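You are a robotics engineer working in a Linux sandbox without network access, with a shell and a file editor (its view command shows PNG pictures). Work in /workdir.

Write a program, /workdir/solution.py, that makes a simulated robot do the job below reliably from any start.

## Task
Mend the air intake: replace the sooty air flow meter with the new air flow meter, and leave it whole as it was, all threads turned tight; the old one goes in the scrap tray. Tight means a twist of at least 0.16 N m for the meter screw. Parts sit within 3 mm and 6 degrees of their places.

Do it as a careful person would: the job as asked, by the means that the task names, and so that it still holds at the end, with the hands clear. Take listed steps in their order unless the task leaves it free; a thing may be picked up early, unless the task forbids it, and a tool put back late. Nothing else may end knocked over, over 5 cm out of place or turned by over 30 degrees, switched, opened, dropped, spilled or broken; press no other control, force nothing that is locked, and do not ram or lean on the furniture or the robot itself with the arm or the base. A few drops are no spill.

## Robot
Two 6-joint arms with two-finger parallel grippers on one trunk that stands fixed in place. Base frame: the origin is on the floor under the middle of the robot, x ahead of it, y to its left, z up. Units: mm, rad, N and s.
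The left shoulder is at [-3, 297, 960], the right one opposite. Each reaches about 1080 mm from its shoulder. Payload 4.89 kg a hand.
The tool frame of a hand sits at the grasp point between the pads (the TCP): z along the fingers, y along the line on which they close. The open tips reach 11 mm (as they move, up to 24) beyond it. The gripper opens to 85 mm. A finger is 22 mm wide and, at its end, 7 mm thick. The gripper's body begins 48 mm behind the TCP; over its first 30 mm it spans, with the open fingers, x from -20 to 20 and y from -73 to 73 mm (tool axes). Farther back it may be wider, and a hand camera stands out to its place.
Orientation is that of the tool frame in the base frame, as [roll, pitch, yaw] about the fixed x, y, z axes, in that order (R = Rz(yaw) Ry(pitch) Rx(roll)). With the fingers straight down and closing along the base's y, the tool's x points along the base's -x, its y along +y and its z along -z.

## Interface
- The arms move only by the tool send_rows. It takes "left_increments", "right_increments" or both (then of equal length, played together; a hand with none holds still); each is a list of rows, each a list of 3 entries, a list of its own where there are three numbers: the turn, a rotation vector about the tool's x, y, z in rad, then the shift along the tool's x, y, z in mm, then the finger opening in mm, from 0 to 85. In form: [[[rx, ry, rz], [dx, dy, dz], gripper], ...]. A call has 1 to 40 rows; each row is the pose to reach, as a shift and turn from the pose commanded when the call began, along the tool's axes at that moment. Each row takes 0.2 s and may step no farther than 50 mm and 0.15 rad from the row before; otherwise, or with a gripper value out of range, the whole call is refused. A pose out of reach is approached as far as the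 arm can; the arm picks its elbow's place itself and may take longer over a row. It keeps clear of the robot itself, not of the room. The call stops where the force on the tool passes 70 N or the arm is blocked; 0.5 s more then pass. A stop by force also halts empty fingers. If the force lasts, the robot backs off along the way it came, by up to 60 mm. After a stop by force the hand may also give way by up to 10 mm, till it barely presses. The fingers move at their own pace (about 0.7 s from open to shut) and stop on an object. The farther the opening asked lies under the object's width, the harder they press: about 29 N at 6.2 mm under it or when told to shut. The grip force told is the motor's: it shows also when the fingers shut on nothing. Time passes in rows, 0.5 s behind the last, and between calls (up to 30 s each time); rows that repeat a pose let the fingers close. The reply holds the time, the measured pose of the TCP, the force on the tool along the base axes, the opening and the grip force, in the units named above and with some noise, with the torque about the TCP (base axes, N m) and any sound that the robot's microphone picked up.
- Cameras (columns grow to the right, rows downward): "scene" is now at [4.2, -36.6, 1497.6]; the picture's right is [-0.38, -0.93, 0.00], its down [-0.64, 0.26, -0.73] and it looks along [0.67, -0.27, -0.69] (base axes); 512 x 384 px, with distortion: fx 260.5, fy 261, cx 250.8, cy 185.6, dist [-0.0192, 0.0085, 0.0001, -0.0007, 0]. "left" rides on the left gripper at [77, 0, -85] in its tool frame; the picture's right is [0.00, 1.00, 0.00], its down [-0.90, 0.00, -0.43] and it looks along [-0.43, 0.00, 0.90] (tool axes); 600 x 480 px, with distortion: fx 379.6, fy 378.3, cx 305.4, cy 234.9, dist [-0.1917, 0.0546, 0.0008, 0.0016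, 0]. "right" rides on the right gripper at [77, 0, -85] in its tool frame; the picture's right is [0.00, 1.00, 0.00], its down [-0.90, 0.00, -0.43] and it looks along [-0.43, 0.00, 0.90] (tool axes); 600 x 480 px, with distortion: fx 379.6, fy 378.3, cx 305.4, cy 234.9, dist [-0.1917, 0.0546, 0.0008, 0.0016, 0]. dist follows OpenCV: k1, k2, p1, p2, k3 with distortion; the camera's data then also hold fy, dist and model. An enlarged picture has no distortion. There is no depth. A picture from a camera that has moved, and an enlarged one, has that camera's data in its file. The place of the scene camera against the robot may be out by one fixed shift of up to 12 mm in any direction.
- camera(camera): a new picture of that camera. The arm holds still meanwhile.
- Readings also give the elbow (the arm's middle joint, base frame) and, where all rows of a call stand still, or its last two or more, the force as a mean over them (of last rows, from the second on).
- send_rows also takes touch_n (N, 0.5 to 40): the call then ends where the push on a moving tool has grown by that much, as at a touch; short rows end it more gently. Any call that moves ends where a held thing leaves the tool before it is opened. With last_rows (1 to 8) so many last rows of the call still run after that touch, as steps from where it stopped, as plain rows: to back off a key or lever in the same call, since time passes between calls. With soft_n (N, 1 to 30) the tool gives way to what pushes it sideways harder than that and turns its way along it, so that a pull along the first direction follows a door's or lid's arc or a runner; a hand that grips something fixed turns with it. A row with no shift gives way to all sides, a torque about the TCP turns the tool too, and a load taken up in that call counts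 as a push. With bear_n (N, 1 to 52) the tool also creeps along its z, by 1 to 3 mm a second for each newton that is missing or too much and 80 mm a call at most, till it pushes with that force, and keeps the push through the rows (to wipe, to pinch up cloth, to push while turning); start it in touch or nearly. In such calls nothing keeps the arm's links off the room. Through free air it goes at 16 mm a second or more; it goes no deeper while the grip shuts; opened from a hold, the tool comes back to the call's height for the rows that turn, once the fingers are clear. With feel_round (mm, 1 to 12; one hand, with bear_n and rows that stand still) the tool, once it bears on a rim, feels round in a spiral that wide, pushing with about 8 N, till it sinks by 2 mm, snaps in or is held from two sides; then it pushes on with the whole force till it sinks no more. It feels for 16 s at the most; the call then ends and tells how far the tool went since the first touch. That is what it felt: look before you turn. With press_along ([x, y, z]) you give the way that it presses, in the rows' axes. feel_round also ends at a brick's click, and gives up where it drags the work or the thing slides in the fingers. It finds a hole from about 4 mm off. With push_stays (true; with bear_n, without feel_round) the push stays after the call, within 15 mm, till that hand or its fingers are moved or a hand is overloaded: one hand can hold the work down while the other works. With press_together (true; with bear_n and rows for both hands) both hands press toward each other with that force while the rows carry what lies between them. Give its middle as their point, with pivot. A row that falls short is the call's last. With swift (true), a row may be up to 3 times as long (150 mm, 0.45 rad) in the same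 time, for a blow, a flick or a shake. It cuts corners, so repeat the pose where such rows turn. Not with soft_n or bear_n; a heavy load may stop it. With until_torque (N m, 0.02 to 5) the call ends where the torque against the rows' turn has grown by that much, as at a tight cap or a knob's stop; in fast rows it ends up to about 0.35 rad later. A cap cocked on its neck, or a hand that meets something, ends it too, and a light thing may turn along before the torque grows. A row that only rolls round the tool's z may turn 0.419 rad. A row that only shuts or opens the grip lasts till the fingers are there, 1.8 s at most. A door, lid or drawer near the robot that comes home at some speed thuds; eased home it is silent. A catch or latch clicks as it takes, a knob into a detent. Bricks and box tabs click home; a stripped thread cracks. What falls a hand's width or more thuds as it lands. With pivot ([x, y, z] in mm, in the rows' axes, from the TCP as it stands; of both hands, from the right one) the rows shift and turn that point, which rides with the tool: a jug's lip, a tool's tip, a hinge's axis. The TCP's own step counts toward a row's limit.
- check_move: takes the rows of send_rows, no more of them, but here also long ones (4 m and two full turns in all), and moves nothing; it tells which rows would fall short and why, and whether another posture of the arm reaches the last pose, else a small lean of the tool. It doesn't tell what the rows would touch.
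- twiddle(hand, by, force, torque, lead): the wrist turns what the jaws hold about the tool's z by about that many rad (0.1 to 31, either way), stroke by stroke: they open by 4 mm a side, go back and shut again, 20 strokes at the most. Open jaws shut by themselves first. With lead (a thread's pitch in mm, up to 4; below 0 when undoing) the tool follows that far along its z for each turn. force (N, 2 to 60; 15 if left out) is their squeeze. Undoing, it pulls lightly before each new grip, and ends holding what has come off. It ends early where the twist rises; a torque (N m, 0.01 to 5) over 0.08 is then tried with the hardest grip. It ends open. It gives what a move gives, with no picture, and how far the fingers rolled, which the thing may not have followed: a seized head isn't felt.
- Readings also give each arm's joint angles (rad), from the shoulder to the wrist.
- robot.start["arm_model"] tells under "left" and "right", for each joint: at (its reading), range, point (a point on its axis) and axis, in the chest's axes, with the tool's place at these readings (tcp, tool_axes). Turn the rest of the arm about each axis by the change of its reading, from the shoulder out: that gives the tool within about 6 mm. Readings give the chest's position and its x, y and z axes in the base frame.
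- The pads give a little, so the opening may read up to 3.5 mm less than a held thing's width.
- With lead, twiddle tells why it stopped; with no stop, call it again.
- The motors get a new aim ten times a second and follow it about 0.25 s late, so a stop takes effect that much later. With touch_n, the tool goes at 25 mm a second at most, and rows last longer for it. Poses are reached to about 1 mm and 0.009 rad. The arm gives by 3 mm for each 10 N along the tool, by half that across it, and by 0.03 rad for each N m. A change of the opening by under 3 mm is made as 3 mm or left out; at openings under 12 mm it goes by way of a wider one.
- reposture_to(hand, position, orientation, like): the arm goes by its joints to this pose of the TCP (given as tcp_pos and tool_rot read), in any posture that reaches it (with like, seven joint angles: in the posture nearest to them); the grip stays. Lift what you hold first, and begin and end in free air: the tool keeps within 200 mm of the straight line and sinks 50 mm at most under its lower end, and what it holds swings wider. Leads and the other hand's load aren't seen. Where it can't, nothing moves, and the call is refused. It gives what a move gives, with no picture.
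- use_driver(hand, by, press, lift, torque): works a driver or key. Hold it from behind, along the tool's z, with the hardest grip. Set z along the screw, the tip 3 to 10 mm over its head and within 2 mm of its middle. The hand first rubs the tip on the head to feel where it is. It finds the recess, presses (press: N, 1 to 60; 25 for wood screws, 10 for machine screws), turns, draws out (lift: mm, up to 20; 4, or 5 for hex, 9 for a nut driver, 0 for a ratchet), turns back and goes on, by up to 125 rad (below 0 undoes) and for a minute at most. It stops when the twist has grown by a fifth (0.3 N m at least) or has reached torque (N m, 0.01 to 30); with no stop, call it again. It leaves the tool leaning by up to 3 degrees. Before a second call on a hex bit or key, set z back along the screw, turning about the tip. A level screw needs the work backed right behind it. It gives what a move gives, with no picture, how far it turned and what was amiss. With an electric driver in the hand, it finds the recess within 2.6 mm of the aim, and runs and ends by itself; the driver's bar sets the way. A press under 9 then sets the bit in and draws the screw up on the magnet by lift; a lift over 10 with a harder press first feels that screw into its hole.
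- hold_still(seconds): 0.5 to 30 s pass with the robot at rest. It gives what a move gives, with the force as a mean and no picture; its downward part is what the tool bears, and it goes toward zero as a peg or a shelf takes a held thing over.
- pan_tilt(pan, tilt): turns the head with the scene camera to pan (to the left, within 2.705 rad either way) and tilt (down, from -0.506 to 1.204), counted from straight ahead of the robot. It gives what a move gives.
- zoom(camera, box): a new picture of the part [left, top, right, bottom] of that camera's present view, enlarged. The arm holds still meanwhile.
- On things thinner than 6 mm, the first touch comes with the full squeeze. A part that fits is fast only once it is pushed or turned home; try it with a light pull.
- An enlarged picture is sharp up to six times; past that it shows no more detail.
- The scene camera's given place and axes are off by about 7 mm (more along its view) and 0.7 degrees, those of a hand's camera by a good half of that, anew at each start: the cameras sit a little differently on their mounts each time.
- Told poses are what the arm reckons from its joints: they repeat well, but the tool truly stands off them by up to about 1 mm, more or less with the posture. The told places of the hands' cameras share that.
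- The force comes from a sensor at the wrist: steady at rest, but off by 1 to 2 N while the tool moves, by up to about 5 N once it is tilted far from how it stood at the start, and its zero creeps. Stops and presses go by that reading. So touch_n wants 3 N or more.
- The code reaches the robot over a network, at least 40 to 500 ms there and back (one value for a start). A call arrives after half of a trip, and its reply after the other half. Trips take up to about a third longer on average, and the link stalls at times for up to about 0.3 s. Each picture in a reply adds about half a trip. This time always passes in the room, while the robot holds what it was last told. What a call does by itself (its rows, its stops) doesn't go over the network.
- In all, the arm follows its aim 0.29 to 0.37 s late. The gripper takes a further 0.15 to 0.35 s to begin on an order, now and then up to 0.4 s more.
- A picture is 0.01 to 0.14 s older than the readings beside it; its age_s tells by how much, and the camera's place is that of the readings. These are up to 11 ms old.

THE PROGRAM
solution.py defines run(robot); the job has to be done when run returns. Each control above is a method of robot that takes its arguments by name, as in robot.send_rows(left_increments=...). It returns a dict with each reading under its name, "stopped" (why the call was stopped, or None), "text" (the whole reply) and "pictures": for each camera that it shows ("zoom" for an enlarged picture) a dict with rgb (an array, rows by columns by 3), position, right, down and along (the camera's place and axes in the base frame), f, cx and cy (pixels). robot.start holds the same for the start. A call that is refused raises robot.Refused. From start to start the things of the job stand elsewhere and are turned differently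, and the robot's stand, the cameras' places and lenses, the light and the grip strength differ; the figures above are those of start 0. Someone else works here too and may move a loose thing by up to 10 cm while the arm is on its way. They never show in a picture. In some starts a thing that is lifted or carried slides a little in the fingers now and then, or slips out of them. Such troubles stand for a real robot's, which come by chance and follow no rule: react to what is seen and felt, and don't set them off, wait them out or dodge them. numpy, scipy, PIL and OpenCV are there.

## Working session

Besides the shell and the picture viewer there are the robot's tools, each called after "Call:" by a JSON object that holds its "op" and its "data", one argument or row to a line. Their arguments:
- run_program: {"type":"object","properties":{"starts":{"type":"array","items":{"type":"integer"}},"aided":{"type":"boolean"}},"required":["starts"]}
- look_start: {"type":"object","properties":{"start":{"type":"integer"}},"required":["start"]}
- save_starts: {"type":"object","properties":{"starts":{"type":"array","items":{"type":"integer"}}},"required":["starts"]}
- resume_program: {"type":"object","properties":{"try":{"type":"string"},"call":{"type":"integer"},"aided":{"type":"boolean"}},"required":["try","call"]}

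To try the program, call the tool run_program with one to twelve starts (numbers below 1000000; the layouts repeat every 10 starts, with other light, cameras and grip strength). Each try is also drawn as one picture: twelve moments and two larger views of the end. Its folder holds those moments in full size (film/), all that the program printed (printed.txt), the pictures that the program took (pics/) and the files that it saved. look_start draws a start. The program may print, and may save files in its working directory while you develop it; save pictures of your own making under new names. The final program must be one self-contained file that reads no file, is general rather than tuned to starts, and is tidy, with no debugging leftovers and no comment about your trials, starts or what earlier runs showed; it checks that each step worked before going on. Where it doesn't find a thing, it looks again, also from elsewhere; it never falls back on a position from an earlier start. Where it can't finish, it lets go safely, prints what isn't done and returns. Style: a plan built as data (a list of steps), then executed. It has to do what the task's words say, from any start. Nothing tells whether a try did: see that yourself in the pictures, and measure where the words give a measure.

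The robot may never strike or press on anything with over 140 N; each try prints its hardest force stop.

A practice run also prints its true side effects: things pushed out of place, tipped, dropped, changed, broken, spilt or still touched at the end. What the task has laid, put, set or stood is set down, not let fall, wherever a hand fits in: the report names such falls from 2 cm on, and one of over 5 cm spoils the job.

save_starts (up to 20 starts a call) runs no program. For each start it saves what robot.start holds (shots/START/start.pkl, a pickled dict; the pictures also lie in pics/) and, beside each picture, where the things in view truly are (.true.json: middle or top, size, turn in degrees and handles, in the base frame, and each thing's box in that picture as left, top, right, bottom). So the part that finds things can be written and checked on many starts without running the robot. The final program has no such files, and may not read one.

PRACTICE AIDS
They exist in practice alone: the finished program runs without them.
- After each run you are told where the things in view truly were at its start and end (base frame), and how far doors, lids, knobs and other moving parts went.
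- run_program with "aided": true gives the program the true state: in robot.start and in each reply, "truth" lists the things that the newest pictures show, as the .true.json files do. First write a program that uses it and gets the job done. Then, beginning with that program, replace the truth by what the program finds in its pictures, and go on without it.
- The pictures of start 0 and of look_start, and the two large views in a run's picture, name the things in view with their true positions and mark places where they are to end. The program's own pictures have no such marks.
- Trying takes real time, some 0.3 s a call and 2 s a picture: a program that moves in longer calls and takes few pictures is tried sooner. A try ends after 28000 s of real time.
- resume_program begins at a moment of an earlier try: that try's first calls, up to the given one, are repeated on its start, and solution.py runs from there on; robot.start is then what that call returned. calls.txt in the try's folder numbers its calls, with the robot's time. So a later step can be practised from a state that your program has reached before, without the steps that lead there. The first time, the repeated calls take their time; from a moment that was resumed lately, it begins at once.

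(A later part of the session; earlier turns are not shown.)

```bash
cd /workdir/dev; cat p60_job.py; cat xdev.py
```

```text
# ---------------------------------------------------------------- the job

def lean_of(tool):
    return math.pi - tool.tilt


def spun(pose, count):
    """A pose turned about the upright through its origin in so many even steps."""
    return [Pose(pose.p, rz(2 * math.pi * k / count) @ pose.R) for k in range(count)]


class Job:
    """The steps of the job. Each looks at how things stand, so it can be begun again after a trouble."""

    def __init__(self, robot):
        self.room = Room()
        self.left, self.right = Arm(robot, "left"), Arm(robot, "right")
        self.sight = Sight(robot, self.room, self.right)
        self.depot = self.left_post = self.driver_yaw = None
        self.heads = [None, None]

    # ---- taking and letting go

    def fits_hand(self, tool, opening, name, least=2.0):
        """The least gap on the way in along the fingers, and out upwards; None if it is too small."""
        poses = [tool, tool.backed(20.0), tool.backed(55.0), tool.moved(25.0 * UP), tool.moved(65.0 * UP)]
        gap = self.room.hand_gap(tool, opening - 12.0, (name,))
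        for pose in poses:
            if gap > least:
                gap = min(gap, self.room.clearance(self.right, pose, opening, (name,), loaded=False))
        if gap <= least:
            return None
        return gap if self.right.chain.posture(tool.moved(95.0 * UP)) is not None else min(gap, 3.0)

    def awkward(self, tool):
        """A cost for leaning fingers and past failures, and a small one for a far reach and a camera on the far side."""
        wrist = flat(tool.backed(240.0).p - self.right.base)
        cost = lean_of(tool) ** 2 + 0.5 * self.room.failures_near(tool)
        return cost + max(0.0, np.linalg.norm(wrist) - 600.0) / 2000.0 + 0.02 * (tool.R[:, 0] @ unit(wrist))

    def best_place(self, name, in_hand, width, targets, steepest=1.3):
        """Of some poses for a held thing, the one that the hand reaches best, with its cost."""
        best = (math.inf, None)
        tools = [(target, target @ in_hand.inverse()) for target in targets]
        for cost, target, tool in sorted(((self.awkward(tool), target, tool) for target, tool in tools
                                          if lean_of(tool) < steepest), key=lambda t: t[0]):
            if cost + 0.15 > best[0]:
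                break
            gap = self.fits_hand(tool, width + 14.0, name)
            if gap is not None and cost + 1.5 / gap < best[0]:
                best = (cost + 1.5 / gap, target)
        return best

    def choose_grasp(self, name, pose, *wishes, steepest=1.3):
        """The grasp on a thing at a pose that serves best to bring it to another. A wish is some
        grasps and some such poses; the first wish that can be met counts."""
        for grasps, targets in wishes:
            best = (math.inf, None)
            for cost, grasp in sorted(((grasp.cost + self.awkward(pose @ grasp.tool), grasp) for grasp in grasps
                                       if lean_of(pose @ grasp.tool) < 1.0), key=lambda option: option[0]):
                gap = self.fits_hand(pose @ grasp.tool, grasp.width + 14.0, name) if cost < best[0] else None
                if gap is not None and cost + 1.5 / gap < best[0]:
                    cost += 1.5 / gap + self.best_place(name, grasp.tool.inverse(), grasp.width, targets, steepest)[0]
                    best = (cost, grasp) if cost < best[0] else best
            if best[1]:
                return best[1]
        raise Cramped(f"the hand cannot get at the {name}")

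    def roomier(self, name):
        """Shifts along the bench that give a lying thing more room, the best first."""
        points = self.room[name](skin(KINDS[name].parts, 7.0))
        points[:, 2] = np.maximum(points[:, 2], self.sight.level + 22.0)
        middle = points.mean(axis=0)

        def gap(shift):
            return self.room.gap(np.c_[points + shift, np.zeros(len(points))], (name, "bench"))

        shifts = [length * heading(yaw) for yaw in np.radians(np.arange(0, 360, 15)) for length in (22.0, 45.0)]
        shifts = [shift for shift in shifts if min(gap(s * shift) for s in (0.2, 0.45, 0.7, 1.0)) > min(gap(0.0), 0.0) - 1.5
                  and self.sight.inside_edges(middle + shift) > min(self.sight.inside_edges(middle), 70.0)]
        return sorted(shifts, key=lambda shift: -min(gap(shift), 40.0) - shift @ unit(flat(self.right.base - middle)) / 3)

    def choose_push(self, name):
        """The tool poses at the start and the end of a push with shut fingers that gives a thing more room."""
        arm, room, thing = self.right, self.room, self.room.things[name]
        points, finger = thing.pose(skin(KINDS[name].seen, 7.0)), np.vstack(hand_balls(0.0)[:2])[:, :3]
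        middle, shifts = points.mean(axis=0), self.roomier(name)
        heights = np.arange(max(points[:, 2].min(), self.sight.level) + 5.0, points[:, 2].max() - 4.0, 6.0)[:5]
        for some, aside in itertools.product((shifts[:10], shifts[10:]), (0.0, 14.0, -14.0)):
            for shift, height, lean, swing in itertools.product(some, heights, (0.0, 0.4, 0.8), (0, 0.7, -0.7, 1.5, -1.5)):
                way, axes = unit(shift), facing(yaw_of(middle - arm.base) + swing, lean)
                tips = at_height(middle, height + 11.0 * math.sin(lean)) + aside * np.cross(UP, way)
                start = Pose(tips, axes).backed(finger_reach(0.0))
                fingers = np.vstack([start(finger) + z * UP for z in (0.0, 10.0, 20.0)])
                near = thing.distance(fingers - np.arange(0.0, 110.0, 2.0)[:, None, None] * way).min(axis=1) < 4.0
                start = start.moved(-2.0 * np.argmin(near) * way)
                path = [start.moved(s * (shift + 4.0 * way) + z * UP) for z in (0.0, 30.0, 70.0) for s in (0.0, 0.5, 1.0)]
                if near[:3].all() and not room.failures_near(start) \
                        and all(room.clearance(arm, tool, 0.0, (name,)) > 1.5 for tool in path):
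                    return start, path[2]
        raise Trouble(f"the hand can neither take nor push the {name}")

    def nudge(self, name):
        """Push a lying thing along the bench with shut fingers, to where it has more room."""
        arm, room = self.right, self.room
        start, end = self.choose_push(name)
        room.failures.append(start)
        room.travel(arm, start.moved(70.0 * UP), 0.0)
        if arm.feel(start, 6.0, 5.0) < 2.0:
            arm.feel(end, 8.0, 4.0)
            room.put(name, room[name].moved(flat(arm.tool.p - start.p)))
            arm.go(arm.aim.moved(3.0 * unit(start.p - end.p)))
        arm.go(arm.aim.moved(70.0 * UP), step=15.0)
        arm.grip(50.0)

    def take(self, name, grasp):
        """Close the right hand on a thing."""
        arm, tool = self.right, self.room[name] @ grasp.tool
        self.room.travel(arm, tool.backed(55.0), grasp.width + 14.0)
        if not self.seated(name) and not self.sight.still_there(name):
            raise Trouble(f"the {name} is no longer where it was")
        if arm.feel(tool, 6.0, 5.0) > 2.0:
            self.room.failures.append(tool)
            raise Trouble(f"the fingers met something on the way to the {name}")
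        miss = (tool.inverse() @ arm.tool).p
        width = arm.grip(0.0)
        if not grasp.width - 4.0 < width < grasp.width + 4.0:
            arm.grip(grasp.width + 14.0)
            raise Trouble(f"the fingers closed to {width} mm, not on the {name}")
        arm.load = Load(name, KINDS[name].parts, grasp.tool.inverse().moved(-miss * [1, 0, 1]), width)
        self.room.remove(name)
        self.sight.lost.pop(name, None)

    def lift(self, force=15.0):
        """Lift the load well clear of any hole; a driver that slides meanwhile is lifted so much more."""
        arm, load = self.right, self.right.load
        floor = (arm.tool @ load.in_hand).p[2]
        if arm.feel(arm.aim.moved(85.0 * UP), force, 5.0) > 20.0:
            raise Trouble(f"the {load.name} does not come free")
        if load.shows_handle:
            self.sight.follow_driver()
            short = floor + 85.0 - (arm.tool @ load.in_hand).p[2]
            if short > 8.0:
                arm.feel(arm.aim.moved(short * UP), force, 5.0)

    def tool_for(self, pose):
        """The tool pose that brings the right hand's load to a pose."""
        return pose @ self.right.load.in_hand.inverse()

    def place_for_load(self, targets, steepest=1.3):
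        load = self.right.load
        return self.best_place(load.name, load.in_hand, load.width, targets, steepest)[1]

    def let_go(self, back=55.0):
        arm = self.right
        load, arm.load = arm.load, None
        if load.name in KINDS:
            self.room.put(load.name, arm.tool @ load.in_hand)
        arm.grip(load.width + 14.0)
        arm.go(arm.aim.backed(back), step=12.0)

    def bring_over(self, name, places, height):
        """Bring the load that high over the best of some places on a standing thing, which may
        have been moved. Returns the place, or None if the hand reaches none as it holds the load."""
        for fresh in (False, True):
            place = self.place_for_load(places())
            if place is None:
                return None
            tools = [self.tool_for(place.moved(h * UP)) for h in np.arange(height, 0.0, -10.0)]
            self.room.travel(self.right, next(tool for tool in tools if self.right.chain.posture(tool) is not None))
            if fresh or self.sight.still_stands(name):
                return place
            self.sight.find_standing(name)

    def inspect_load(self):
        """Measure how the driver or a meter sits in the fingers, against the bare bench."""
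        arm, load = self.right, self.right.load
        stand, is_driver = self.room["stand"].p, load.name == "driver"
        for spot in self.sight.free_spots(45.0 if is_driver else 70.0, (self.depot.p + stand) / 2 if self.depot else stand)[:20]:
            for swing in np.radians([0, 45, -45, 90, -90, 135, -135, 180]):
                axes = facing(yaw_of(arm.aim.R[:, 1]) - math.pi / 2 + swing)
                ray, height = axes @ (load.in_hand.p - CAMERA_AT), 45.0 if is_driver else 90.0
                tool = Pose(at_height(spot + ray * height / min(ray[2], -60.0), spot[2] + height) - axes @ load.in_hand.p, axes)
                if self.room.clearance(arm, tool) > 20.0:
                    self.room.travel(arm, tool)
                    return self.sight.inspect_driver() if is_driver else self.sight.inspect_meter()
        raise Trouble(f"there is no bare place over which to look at the {load.name}")

    def lower(self, place, early=12.0):
        """Lower the load till it rests, about at a pose, and let it go."""
        arm = self.right
        if arm.feel(self.tool_for(place.moved(-8.0 * UP)), 5.0, 2.5) > 8.0 + early:
            raise Trouble(f"the {arm.load.name} met something on its way down")
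        if not arm.stopped and arm.force[2] < 2.0:
            raise Trouble(f"there is nothing under the {arm.load.name}")
        self.let_go()

    def handy_places(self, name):
        """Sets of poses for a thing in the open, those first from which a meter is best stood upright."""
        base, stand = self.right.base, self.room["stand"].p
        spots = self.sight.free_spots(80.0, stand + 160.0 * unit(flat(base - stand)))[:12:4]
        if name == "driver":
            for tilt in np.radians([90, 65]):
                yield [pose for spot in spots for pose in lying_drivers(spot, tilt)]
            return
        for rests, facing_base in ((RESTS[:1], 0.3), (RESTS[:3], 0.3), (RESTS, -1.0), (TIPPED, -1.0)):
            yield [pose for spot in spots for pose in lying_meters(spot, rests)
                   if pose.R[:, 2] @ unit(flat(base - spot)) > facing_base]

    def grasp_for(self, name, grasps, targets, steepest=1.3):
        """A grasp with which a thing can be brought to one of some poses, or else into the open."""
        moving = DRIVER_GRASPS if name == "driver" else METER_GRASPS
        handy = [(moving, places) for places in self.handy_places(name)]
        try:
            return self.choose_grasp(name, self.room[name], (grasps, targets), steepest=steepest)
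        except Cramped:
            return self.choose_grasp(name, self.room[name], *handy)

    def can_take(self, name, grasps, targets, steepest):
        try:
            return self.grasp_for(name, grasps, targets, steepest) is not None
        except Cramped:
            return False

    def pick_up(self, name, grasps, targets, steepest=1.3):
        """Take a thing and lift it; one that the fingers cannot get round is pushed to where it has more room."""
        try:
            self.take(name, self.grasp_for(name, grasps, targets, steepest))
        except Cramped:
            if not self.seated(name):
                self.nudge(name)
            raise
        self.lift(30.0 if self.in_bore(self.right.tool @ self.right.load.in_hand) else 15.0)

    def lay_handier(self):
        """Lay the held thing down in the open, to take it anew."""
        name = self.right.load.name
        for places in self.handy_places(name):
            place = self.place_for_load(places)
            if place:
                self.room.travel(self.right, self.tool_for(place.moved(35.0 * UP)))
                return self.lower(place, 30.0)
        raise Trouble(f"there is no room to lay the {name} down")

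    def lose(self, name, pose):
        """Note that a thing has slipped out. A meter over the intake's bore may have sunk into it,
        and the driver over the rack into its hole."""
        self.room.remove(name)
        self.sight.lost[name] = pose
        if name.endswith("meter") and np.linalg.norm(flat(pose.p - self.room["intake"].p)) < 8.0:
            self.room.put(name, self.room["intake"].moved(5.0 * UP))
        if name == "driver" and "rack" in self.room and np.linalg.norm(flat(pose.p - self.room["rack"].p)) < 40.0:
            self.room.put(name, self.rack_place())

    def recover(self):
        """After a trouble: let things settle, and get the right hand out of any narrow place."""
        arm = self.right
        arm.rest(1.5)
        if not arm.load and arm.opening == 0.0:
            arm.grip(min(85.0, arm.width + 14.0))
        if self.room.clearance(arm, arm.tool, q=arm.q) < 15.0:
            if not arm.load:
                arm.feel(arm.aim.backed(45.0), 25.0, 5.0)
            elif arm.feel(arm.aim.moved(60.0 * UP), 35.0, 5.0) > 15.0 and arm.stopped:
                self.let_go()
        if not arm.load and arm.opening < 40.0 and self.room.clearance(arm, arm.tool, 60.0, q=arm.q) > 15.0:
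            arm.grip(60.0)

    def set_down(self):
        """Set whatever the right hand holds, but for the driver, down on bare bench."""
        arm = self.right
        if arm.load and arm.load.name != "driver":
            for spot in self.sight.free_spots(70.0, arm.tool.p)[:1]:
                self.room.travel(arm, Pose(spot + 130.0 * UP, facing(yaw_of(spot - arm.base))))
            self.release(arm)

    def release(self, arm):
        """Lower a hand till it touches, and open it."""
        arm.feel(Pose(at_height(arm.aim.p, self.sight.level), arm.aim.R), 5.0, 5.0)
        arm.load = None
        arm.grip(50.0)
        arm.feel(arm.aim.moved(100.0 * UP), 20.0, 5.0)

    def clear_hands(self):
        for arm in (self.right, self.left):
            if arm.load:
                self.release(arm)
        self.sight.park(self.right)
        self.park_left()

    # ---- the first look

    def survey(self):
        self.park_left()
        self.sight.survey()

    def calibrate(self):
        self.sight.calibrate()

    def find_seat(self):
        self.heads = self.sight.find_seat()

    # ---- the meters

    def stand_places(self, name):
        """Upright poses in the stand; beside the other meter, only those that leave room round the ears."""
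        stand, other = self.room["stand"], OLD if name == NEW else NEW
        places = [pose for hole in stand(STAND_HOLES) for pose in spun(Pose(hole), 24)]
        if other not in self.room or not self.sight.in_stand(self.room[other]):
            return places
        return [pose for pose in places if np.linalg.norm(pose.p - self.room[other].p) > 30.0
                and abs(pose.R @ unit(EARS[1] - EARS[0]) @ stand.R[:, 1]) < 0.55]

    def in_bore(self, meter):
        off = meter.p - self.room["intake"].p
        return np.linalg.norm(flat(off)) < 3.0 and off[2] < PROBE + 25.0

    def seated(self, name):
        return name in self.room and self.in_bore(self.room[name])

    def locate(self, name):
        """The pose of a meter, from a fresh look unless it is in the intake."""
        if not self.seated(name):
            return self.sight.find_near(name)
        if self.room[name].p[2] > self.room["intake"].p[2] + 1.0:
            self.press_home(name)
        return self.room[name]

    def stand_meter(self, name):
        """Stand a meter upright in a hole of the meter stand."""
        arm, places = self.right, functools.partial(self.stand_places, name)
        for _ in range(5):
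            if arm.load:
                self.lay_handier()
            if self.sight.in_stand(self.locate(name)):
                return
            self.pick_up(name, HEAD_GRASPS, places())
            place = self.bring_over("stand", places, PROBE + 26.0)
            if place and abs(arm.width - arm.load.width) < 1.5:
                self.lower(place, 18.0)
        raise Trouble(f"the {name} does not stand in the stand")

    def tray_places(self):
        return lying_meters(self.room["tray"](TRAY_FLOOR * UP))

    def press_home(self, name):
        """Press with shut fingers on the meter in the intake; their height tells whether it is home."""
        arm, seat = self.right, self.room["intake"]
        tool = Pose(seat((HEAD_TOP + finger_reach(0.0)) * UP), facing(yaw_of(seat.p - arm.base)))
        self.room.travel(arm, tool.moved(50.0 * UP), 0.0)
        arm.feel(tool.moved(-14.0 * UP), 6.0, 4.0)
        if -4.0 < arm.tool.p[2] - tool.p[2] < 25.0:
            arm.send([(np.zeros(3), np.zeros(3))] * 10, bear_n=30.0)
        high = arm.tool.p[2] - tool.p[2]
        arm.move(tool.moved(50.0 * UP), step=12.0)
        arm.grip(50.0)
        if not -4.0 < high < 25.0:
            self.room.remove(name)
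            self.sight.lost[name] = seat
        if abs(high) > 2.5:
            raise Trouble(f"the {name} does not sit in the intake")
        self.room.put(name, seat)

    def fit_new_meter(self):
        """Take the new meter from the stand and push it home in the intake."""
        arm, seat = self.right, self.room["intake"]
        if not self.seated(NEW) or NEW in self.sight.lost:
            if arm.load:
                self.inspect_load()
            else:
                self.stand_meter(NEW)
                upright = [grasp for grasp in HEAD_GRASPS if lean_of(grasp.tool) < 0.1]
                self.take(NEW, self.choose_grasp(NEW, self.room[NEW], (upright, [seat])))
                self.lift()
            self.room.travel(arm, self.tool_for(seat.moved((PROBE + 30.0) * UP)))
            if arm.feel(self.tool_for(seat.moved((PROBE - 14.0) * UP)), 6.0, 2.0) > 3.0:
                raise Trouble("the new meter does not go into the intake")
            arm.feel(self.tool_for(seat.moved(-9.0 * UP)), 35.0, 2.0)
            self.let_go()
        self.press_home(NEW)

    def scrap_old_meter(self):
        """Lay the old meter in the scrap tray."""
        for _ in range(4):
            if not self.right.load:
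                if self.sight.tray_holds_meter() and OLD not in self.sight.lost:
                    return
                self.locate(OLD)
                self.pick_up(OLD, METER_GRASPS, self.tray_places())
            place = self.bring_over("tray", self.tray_places, 50.0)
            if place:
                self.lower(place, 20.0)
            else:
                self.lay_handier()
        raise Trouble("the old meter does not lie in the tray")


# ======== dev hooks ========
import pickle, time, sys, os, traceback
np.set_printoptions(suppress=True, precision=2, linewidth=170)
Pose.__repr__ = lambda s: f"P({s.p} y{math.degrees(s.yaw):.1f} t{math.degrees(s.tilt):.1f})"
DEV = dict(calls=0, clock=0.0, truth={}, depth=0)
def say(*a): print(f"[{DEV['calls']:4d} {DEV['clock']:6.1f}]" + "  " * DEV['depth'], *a)
def brief(x):
    if isinstance(x, (View, Arm, Job)): return type(x).__name__[0]
    if isinstance(x, Grasp): return f"G(w{x.width} z{x.tool.R[:,2]} y{x.tool.R[:,1]})"
    if isinstance(x, (list, tuple)): return "[" + ", ".join(brief(y) for y in x[:4]) + (f"..{len(x)}" if len(x) > 4 else "") + "]"
    if isinstance(x, (float, np.floating)): return f"{x:.2f}"
    return str(x).replace("\n", "")
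class Spy:
    def __init__(s, robot): s.r = robot; s.start = robot.start; s.Refused = robot.Refused; s.note(robot.start)
    def note(s, r):
        DEV['clock'] = r.get('clock', DEV['clock']); DEV['reply'] = r
        tr = r.get('truth') or []
        for n in {t['name'] for t in tr}: DEV['truth'][n] = [t for t in tr if t['name'] == n]
    def __getattr__(s, name):
        if name.startswith('__'): raise AttributeError(name)
        f = getattr(s.r, name)
        def g(**k):
            DEV['calls'] += 1
            r = f(**k); s.note(r)
            if r.get('stopped'): say('   stop:', str(r['stopped'])[:160])
            for line in r.get('text', '').splitlines():
                if any(w in line.lower() for w in ('sound', 'thud', 'crack', 'click', 'heard')): say('   SOUND:', line[:200])
            return r
        return g
def trace(owner, name, after=None, args=True):
    f = getattr(owner, name) if isinstance(owner, type) else globals()[name]
    def g(*a, **k):
        DEV['depth'] += 1; t0 = time.process_time()
        try: r = f(*a, **k)
        except Trouble as e:
            DEV['depth'] -= 1; say(name, 'RAISED', e); raise
        DEV['depth'] -= 1
        say(name, brief([x for x in a if not isinstance(x, (Job, Sight, Room, Arm))]) if args else '', '->', brief(r), after(*a) if after else '', f'cpu {time.process_time()-t0:.1f}' if time.process_time() - t0 > 1 else '')
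        return r
    if isinstance(owner, type): setattr(owner, name, g)
    else: globals()[name] = g
def armstate(a): return f"{a.side[0]} p={a.tool.p} f={a.force} m={a.moment} w={a.width} q5={a.q[5]:.2f}"
def tr(name): return [(t.get('centre'), t.get('yaw'), t.get('tilt')) for t in DEV['truth'].get(name, [])]
for n in ('find_standing', 'find_holes', 'see_screw', 'see_loose_screw', 'find_seat', 'find_loose', 'find_near', 'still_there', 'inspect_meter', 'inspect_screw', 'still_stands', 'tray_holds_meter', 'inspect_driver', 'see_handle'):
    if hasattr(Sight, n): trace(Sight, n)
trace(Sight, 'calibrate', lambda s: f"mount {np.degrees(s.eye.mount[:3])} {s.eye.mount[3:]} " + str({k: v.pose for k, v in s.room.things.items()}))
trace(Sight, 'survey', lambda s: str({k: v.pose for k, v in s.room.things.items()}))
trace(Arm, 'feel', lambda a, *x: armstate(a)); trace(Arm, 'grip', lambda a, *x: armstate(a))
for n in ('nudge', 'choose_push', 'take', 'let_go', 'lay_handier', 'recover', 'pass_driver', 'take_screw', 'insert_screw'): trace(Job, n)
trace(Job, 'choose_depot', lambda j: f"{j.depot}")
for n in ('choose_grasp', 'place_for_load'): trace(Job, n, args=False)
for n in ('stroke', 'tighten'): trace(Job, n, lambda j, *a: armstate(j.right))
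_fit = Sight.fit
def fit_(s, views, name, *a, **k):
    r = _fit(s, views, name, *a, **k); DEV.setdefault('shares', []).append(round(float(r[1]), 2)); return r
Sight.fit = fit_
for n in ('find_loose', 'find_near', 'still_there'):
    def mk(f):
        def g(*a, **k):
            DEV['shares'] = []
            try: return f(*a, **k)
            finally: say('     shares', DEV['shares'])
        return g
    setattr(Sight, n, mk(getattr(Sight, n)))
_print = print
def print(*a):
    e = sys.exc_info()[1]
    if e is not None and not isinstance(e, Trouble) and not getattr(e, 'shown', 0): e.shown = 1; _print(traceback.format_exc())
    _print(*a)
def freeze(job):
    def enc(o):
        if isinstance(o, Spy): return ('SPY',)
        if isinstance(o, (Grasp, Kind)): return ('NT', type(o).__name__, [enc(x) for x in o])
        if type(o).__name__ in globals() and isinstance(globals()[type(o).__name__], type) and hasattr(o, '__dict__'):
            if id(o) in seen: return ('REF', id(o))
            seen.add(id(o)); return ('OBJ', type(o).__name__, id(o), {k: enc(v) for k, v in o.__dict__.items() if k != 'logs'})
        if isinstance(o, dict): return ('D', {k: enc(v) for k, v in o.items()})
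        if isinstance(o, list): return ('L', [enc(v) for v in o])
        if isinstance(o, tuple): return ('T', [enc(v) for v in o])
        return ('V', o)
    seen = set(); return enc(job)
def thaw(e, spy):
    refs = {}
    def dec(e):
        if e[0] == 'SPY': return spy
        if e[0] == 'NT': return globals()[e[1]](*[dec(x) for x in e[2]])
        if e[0] == 'REF': return refs[e[1]]
        if e[0] == 'OBJ':
            o = refs[e[2]] = object.__new__(globals()[e[1]])
            for k, v in e[3].items(): o.__dict__[k] = dec(v)
            if e[1] == 'Room': o.__dict__.setdefault('failures', [])
            return o
        if e[0] == 'D': return {k: dec(v) for k, v in e[1].items()}
        if e[0] == 'L': return [dec(v) for v in e[1]]
        if e[0] == 'T': return tuple(dec(v) for v in e[1])
        return e[1]
    return dec(e)
def run(robot):
    spy = Spy(robot); first = 0
    if RESUME:
        import base64, zlib
        first, DEV['calls'], e = pickle.loads(zlib.decompress(base64.b64decode(RESUME))); job = thaw(e, spy)
    else: job = Job(spy)
    for number, (title, *step) in enumerate(PLAN):
        if number < first: continue
        pickle.dump((number, DEV['calls'], freeze(job)), open(f'state{number}.pkl', 'wb'))
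        if number == STOP: break
        say(f'==== {number} {title}')
        if not carry_out(job, title, *step):
            say('FAILED', title); break
    else:
        pickle.dump((len(PLAN), DEV['calls'], freeze(job)), open(f'state{len(PLAN)}.pkl', 'wb'))
    if 'extra' in globals(): extra(job)
    say('end'); _print('.' * int(globals().get('PAD', 1700)))
_reaches = Arm.objection
def reaches_(s, goals):
    r = _reaches(s, goals)
    if r: say('check_move False', goals[-1], r[:300])
    return r
Arm.objection = reaches_
_arrives = Arm.arrives
def arrives_(s, goals, *a, **k):
    r = _arrives(s, goals, *a, **k)
    if not r: say('FELL SHORT', goals[-1], 'at', s.tool, DEV['reply'].get('text', '')[:500].replace('\n', ' | '))
    return r
Arm.arrives = arrives_
```

```bash
cd /workdir/dev; cat p62_driver.py p64_screws.py
```

```text
    # ---- the driver: the rack is reached only with leaning fingers, so the left hand takes it in between

    def choose_depot(self):
        """Choose where the left hand is to hold the driver by its blade: over bare bench beside the work."""
        left, stand = self.left, self.room["stand"].p
        aside = stand + 240.0 * unit(flat(stand - self.room["intake"].p))
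        options = []
        for spot in [s for s in self.sight.free_spots(70.0, aside) if np.linalg.norm(s - stand) > 215.0][:12]:
            for yaw in np.radians([-45, -60, -75, -90, -30]):
                depot, axes = Pose(spot + 65.0 * UP, rz(yaw - math.pi / 2)), facing(yaw, math.radians(65))
                tool = Pose(depot(37.0 * UP) - 8.0 * axes[:, 2], axes)
                q = left.chain.posture(tool)
                if q is not None and self.room.clearance(left, tool, WIDE, ("left arm",)) > 18.0 \
                        and self.right.chain.posture(Pose(depot(180.0 * UP), facing(0.0))) is not None:
                    slack = np.minimum(q - left.chain.range[:, 0], left.chain.range[:, 1] - q).min()
                    options.append((np.linalg.norm(spot - aside) / 300.0 - min(slack, 0.45), depot, tool))
        if not options:
            raise Trouble("there is no room to pass the driver from hand to hand")
        _, self.depot, self.left_post = min(options, key=lambda option: option[0])

    def move_left(self, goal):
        self.room.remove("left arm")
        try:
            self.room.travel(self.left, goal, WIDE)
        finally:
            self.room.put_arm(self.left)

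    def park_left(self):
        self.move_left(self.sight.parking(self.left))

    def ready_left(self):
        """Bring the open left hand to its post."""
        if np.linalg.norm(self.left.tool.p - self.left_post.p) > 3.0:
            if np.linalg.norm(flat(self.right.tool.p - self.depot.p)) < 330.0:
                self.sight.park(self.right)
            self.move_left(self.left_post)
        if self.left.width < WIDE - 5.0:
            self.left.grip(WIDE)
            self.room.put_arm(self.left)

    def align_driver(self, place):
        """Bring the driver to a pose close by, however it has slid in the fingers on the way."""
        self.sight.follow_driver()
        self.room.travel(self.right, self.tool_for(place))

    def pass_driver(self, then=None):
        """Pass the driver from the right hand to the left, turned so that a given grasp can follow.
        Returns False if the hands cannot meet as it is held."""
        left, right = self.left, self.right
        if not right.load.shows_handle or right.load.passes > 2:
            return False
        right.load.passes += 1
        self.ready_left()
        places = spun(self.depot, 6)
        if then:
            places = [place for place in places if self.fits_hand(place @ then.tool, then.width + 14.0, "driver")
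                      and self.awkward(place @ then.tool) < lean_of(then.tool) ** 2 + 0.06] or places
        place = self.place_for_load(places, 1.7) or self.place_for_load(spun(self.depot, 6), 1.7)
        if place is None:
            return False
        self.room.travel(right, self.tool_for(place.moved(85.0 * UP)))
        self.align_driver(place.moved(65.0 * UP))
        if right.feel(self.tool_for(place), 6.0, 5.0) > 5.0:
            raise Trouble("the driver met the left fingers")
        if not 3.5 < left.grip(0.0) < 8.0:
            left.grip(WIDE)
            raise Trouble("the left fingers did not close on the driver's blade")
        left.load = Load("driver", DRIVER, left.tool.inverse() @ place, left.width)
        self.room.put_arm(left)
        self.let_go()
        return True

    def take_from_left(self, grasp):
        self.take("driver", grasp)
        self.left.load = None
        self.left.grip(WIDE)
        self.room.put_arm(self.left)
        self.lift()

    def pick_up_driver(self):
        """Find the driver and lift it with the right hand. The left makes way for one that lies
        on the bench close by, or leans on it where it cannot be taken."""
        pose = self.sight.find_loose("driver")
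        self.driver_yaw = pose.yaw if self.driver_yaw is None else self.driver_yaw
        handle, left_arm = pose(HANDLE_MIDDLE * UP), self.room.things["left arm"]
        wish = ("driver", RACK_GRASPS if pose.tilt < 0.5 else LYING_GRASPS, spun(self.depot, 6), 1.7)
        if left_arm.distance(handle + np.outer([0, 90, 180], UP)).min() < 200.0 \
                and (handle[2] < self.sight.level + 50.0 or not self.can_take(*wish)):
            self.sight.park(self.right)
            self.left.feel(self.left.aim.moved(60.0 * UP), 15.0, 5.0)
            self.park_left()
        self.pick_up(*wish)

    def fetch_driver(self, then=None):
        """Get the driver into the left hand, from wherever it is."""
        if self.left.load:
            self.left.rest()
            return
        for _ in range(3):
            if not self.right.load:
                self.pick_up_driver()
            if self.pass_driver(then):
                return
            self.lay_handier()
        raise Trouble("the driver cannot be passed to the left hand")

    def wield_driver(self):
        """Get the driver into the right hand, along its fingers."""
        arm = self.right
        if arm.load and arm.load.shows_handle and lean_of(arm.load.in_hand) < 0.15:
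            self.inspect_load()
            if drives_well(arm.load.in_hand, arm.width) and arm.load.in_hand.p[2] < 110.0:
                return
        self.fetch_driver()
        pose = self.sight.find_near("driver")
        grasps = [grasp for grasp in driver_grasps([0.0]) if grasp.cost == 0.0]
        grasps = [grasp for grasp in grasps if abs((pose @ grasp.tool).R[:, 1] @ self.depot.R[:, 1]) > 0.85]
        self.take_from_left(self.choose_grasp("driver", pose, (grasps, [pose])))
        self.inspect_load()

    def rack_place(self):
        return Pose(self.room["rack"]((RACK_TOP - RACK_DEPTH) * UP), rz(self.driver_yaw))

    def sink_driver(self, place):
        """Lower the driver into the rack's hole; where it catches, try again close by."""
        arm = self.right
        for radius, count in ((0.0, 1), (1.8, 6), (3.6, 10), (6.0, 12)):
            for angle in np.linspace(0.0, 2 * math.pi, count, endpoint=False):
                there = place.moved(radius * heading(angle))
                over = self.tool_for(there.moved((RACK_DEPTH + 7.0) * UP))
                arm.go(over, step=8.0)
                if arm.feel(self.tool_for(there.moved((RACK_DEPTH - 20.0) * UP)), 6.0, 2.5) < 3.0:
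                    return self.lower(there, 14.0)
                arm.go(over, step=8.0)
        raise Trouble("the driver does not go into the rack's hole")

    def return_driver(self):
        """Stand the driver in its rack, turned as it was."""
        if self.driver_yaw is None:
            return
        if "rack" not in self.room:
            self.sight.find_standing("rack")
        for _ in range(3):
            home = self.rack_place()
            if "driver" in self.room and not self.left.load:
                pose = self.sight.find_near("driver")
                if pose.tilt < 0.1 and np.linalg.norm(pose.p - home.p) < 6.0:
                    return
            self.fetch_driver(self.choose_grasp("driver", home, (RACK_GRASPS, [home])))
            self.sight.find_standing("rack")
            pose = self.sight.find_near("driver")
            self.take_from_left(self.choose_grasp("driver", pose, *((RACK_GRASPS, spun(self.rack_place(), n)) for n in (1, 12))))
            place = self.bring_over("rack", lambda: [self.rack_place()], RACK_DEPTH + 35.0) \
                or self.bring_over("rack", lambda: spun(self.rack_place(), 12), RACK_DEPTH + 35.0)
            if place:
                self.align_driver(place.moved((RACK_DEPTH + 16.0) * UP))
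                self.sink_driver(place)
        raise Trouble("the driver does not stand in its rack")

    # ---- the screws

    def over_screw(self, head, sense, height):
        """The upright tool pose with the driver's tip over a screw, wound up for a stroke."""
        arm = self.right
        tool = Pose(head + 110.0 * UP, facing(yaw_of(head - arm.base)))
        q = arm.chain.posture(tool)
        axes = tool.R @ rz(-sense * STROKE / 2 - arm.chain.roll_sign * q[5])
        return Pose(head + height * UP - axes @ arm.load.in_hand.p, axes)

    def roll_rows(self, angles, start=Pose(np.zeros(3))):
        """Rows that roll the tool about the driver's tip, from a pose given in the tool's axes."""
        tip = self.right.load.in_hand.p
        poses = [start @ Pose(tip - rz(angle) @ tip, rz(angle)) for angle in angles]
        return [(turn_of(pose.R), pose.p) for pose in poses]

    def stroke(self, head, angle, rows, torque):
        """Press the driver's tip into a screw and turn it; notes and returns how high the head then stands."""
        arm = self.right
        shift = (head + 1.0 * UP - (arm.aim @ arm.load.in_hand).p) @ arm.aim.R
        angles = np.r_[0.0, 0.0, np.linspace(0.0, angle, rows + 1), angle, angle]
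        arm.send(self.roll_rows(angles, Pose(shift)), bear_n=10.0, until_torque=torque)
        head[2] = (arm.tool @ arm.load.in_hand).p[2] + RECESS
        return head[2] - self.room["intake"].p[2]

    def wind_back(self, sense):
        """Draw the driver out of the recess, set it upright, turn it back for the next stroke and look at it."""
        arm = self.right
        angle = -sense * STROKE / 2 - arm.roll
        angles = np.linspace(0.0, angle, math.ceil(abs(angle) / 0.4) + 1)
        tip, upright = arm.load.in_hand.p, turn(np.cross(UP, -UP @ arm.aim.R))
        arm.send(self.roll_rows([0.0], Pose(-6.0 * UP)) + self.roll_rows([0.0], Pose(-12.0 * UP))
                 + self.roll_rows(angles, Pose(tip - upright @ tip - 12.0 * UP, upright)))
        self.check_driver()

    def check_driver(self):
        if not (self.sight.follow_driver() and drives_well(self.right.load.in_hand, self.right.width)):
            raise Trouble("the driver has shifted in the fingers")

    def draw_out(self):
        """Ease the twist, under which the tip would stick, and lift the driver off the screw."""
        arm = self.right
        for _ in range(3):
            for _ in range(6):
                if arm.load and abs(arm.moment[2]) > 0.09:
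                    arm.send(self.roll_rows([-math.copysign(0.03, arm.moment[2])] * 3))
            if arm.feel(arm.aim.moved(30.0 * UP), 22.0, 3.0) < 20.0:
                return
        raise Trouble("the driver sticks in the screw")

    def set_driver(self, k, sense):
        """Bring the driver's tip close over a screw in the intake; returns the place of its head."""
        if self.heads[k] is None:
            self.heads[k] = self.sight.see_screw(self.room["intake"], k)
        if self.heads[k] is None:
            raise Trouble("the screw is not to be seen")
        self.wield_driver()
        self.room.travel(self.right, self.over_screw(self.heads[k], sense, 35.0))
        self.check_driver()
        self.right.go(self.over_screw(self.heads[k], sense, 5.0), step=8.0)
        return self.heads[k]

    def undo_screw(self, k):
        """Turn a screw of the old meter till it rises no more."""
        arm = self.right
        head, heights = self.set_driver(k, -1), []
        try:
            while len(heights) < 16:
                heights.append(self.stroke(head, -STROKE, 12, 0.55))
                high, stays = heights[-1] > SCREW_FREE - 2.5, len(heights) > 2 and heights[-1] - heights[-2] < 0.25
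                if high and (arm.stopped or len(heights) > 8 and (stays or heights[-1] - heights[0] > 4.0)):
                    return
                if high and stays and abs(heights[-1] - heights[-3]) < 0.4:
                    return
                if arm.stopped or heights[-1] < max(heights + [SCREW_TIGHT]) - 2.5:
                    break
                if stays and len(heights) > 3 and heights[-1] - heights[-4] < 0.3:
                    break
                self.wind_back(-1)
            self.heads[k] = None
            raise Trouble("the driver does not turn the screw out")
        finally:
            self.draw_out()

    def first_in_reach(self, tools):
        for tool in tools:
            if self.right.chain.posture(tool) is not None:
                return tool
        raise Trouble("the hand does not reach the ear")

    def take_screw(self, meter, k):
        """Lift a loose screw out of an ear of a meter; returns whether it came."""
        arm, outward = self.right, math.copysign(1.0, EARS[k][0])
        grasp = grasp_at([3.5 * outward, 0, -7.5], -UP, [0, -outward, 0], SCREW_HEAD)
        tools = [Pose(self.heads[k], rz(meter.yaw + swing)) @ grasp.tool for swing in SWINGS]
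        tool = self.first_in_reach(tools)
        self.room.travel(arm, tool.backed(25.0), 20.0)
        for rise in (0.0, 1.6):
            if arm.feel(tool.moved(rise * UP), 5.0, 2.0) > 2.0:
                raise Trouble("the fingers met something on the way to the screw")
            miss = (tool.inverse() @ arm.tool).p
            if abs(arm.grip(0.0) - SCREW_HEAD) < 2.0:
                break
            arm.grip(20.0)
        else:
            raise Trouble("the fingers did not close on the screw's head")
        arm.load = Load("screw", SCREW, grasp.tool.inverse().moved(-miss * [1, 0, 1]), arm.width)
        if arm.feel(arm.aim.moved(25.0 * UP), 15.0, 2.5) < 6.0:
            return True
        arm.load = None
        arm.grip(20.0)
        arm.go(arm.aim.backed(30.0), step=8.0)
        return False

    def insert_screw(self, meter, k):
        """Stand the held screw in an ear of a meter; where it catches, try again close by. It is in
        when it gets down to its place, or clearly deeper than where it met the ear's top."""
        arm = self.right
        places = [Pose(meter(EARS[k] + SCREW_LENGTH * UP), rz(meter.yaw + swing)) for swing in SWINGS]
        self.room.travel(arm, self.first_in_reach(map(self.tool_for, places)).moved(25.0 * UP))
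        self.sight.inspect_screw()
        first, stops = self.first_in_reach(map(self.tool_for, places)), {}
        shifts = sorted(itertools.product((0.0, 1.2, -1.2, 2.4, -2.4), (0.0, 1.0, -1.0), [0.0]),
                        key=lambda shift: abs(shift[0]) + 1.5 * abs(shift[1]))
        while shifts:
            shift = shifts.pop(0)
            tool = first @ Pose(shift)
            arm.go(tool.moved(11.0 * UP), step=8.0)
            stops[shift] = arm.feel(tool, 3.0, 1.0)
            enough = np.clip(max(stops.values()) - 4.3, 1.5, 3.5)
            if stops[shift] < enough:
                arm.load = None
                arm.grip(20.0)
                return arm.go(arm.aim.backed(30.0), step=8.0)
            arm.go(tool.moved(11.0 * UP), step=4.0)
            shifts[:0] = [other for other in stops if stops[other] < enough][:1]
        raise Trouble("the screw does not go into the ear")

    def move_screw(self, k, source, target):
        """Move a loose screw from its ear of one meter to the same ear of the other."""
        arm = self.right
        for _ in range(3):
            if arm.load and arm.load.name == "screw":
                self.locate(target)
            else:
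                self.fetch_driver()
                self.locate(target)
                self.heads[k] = self.sight.see_loose_screw(self.room[source], k)
                if self.heads[k] is None:
                    self.heads[k] = self.sight.see_loose_screw(self.locate(source), k)
                if self.heads[k] is None:
                    break
                if not self.take_screw(self.room[source], k):
                    if self.seated(source):
                        self.undo_screw(k)
                    continue
            self.insert_screw(self.room[target], k)
            break
        self.heads[k] = self.sight.see_loose_screw(self.room[target], k)
        if self.heads[k] is None:
            raise Trouble(f"the screw does not stand in the {target}'s ear")

    def drive_screw(self, k):
        """Turn a screw of the new meter down, and then tight."""
        arm = self.right
        head = self.set_driver(k, 1)
        heights = [head[2] - self.room["intake"].p[2]]
        try:
            while len(heights) < 18:
                heights.append(self.stroke(head, STROKE, 14 if heights[-1] > SCREW_TIGHT + 2.6 else 35, 0.14))
                if heights[-1] < min(heights[-2], SCREW_FREE) - 3.5:
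                    break
                if (arm.stopped or arm.moment[2] > 0.08) and self.tighten():
                    if heights[-1] < SCREW_TIGHT + 2.8:
                        return
                    break
                if len(heights) > 5 and abs(heights[-1] - heights[-5]) < 0.4:
                    break
                self.wind_back(1)
            self.heads[k] = None
            raise Trouble("the driver does not turn the screw down")
        finally:
            self.draw_out()

    def tighten(self):
        """Turn on in small steps till the twist is well over what is asked; gives up if it stays low."""
        arm, twists = self.right, []
        while arm.roll < 2.97 and (len(twists) < 5 or twists[-1] > 0.08):
            arm.send(self.roll_rows([0.025 if twists and twists[-1] > 0.12 else 0.05] * 4), bear_n=10.0)
            twists.append(arm.moment[2])
            if twists[-1] > 2.0 * TIGHT or sum(twists[-4:]) > 4 * 1.5 * TIGHT:
                return True
        return False
```

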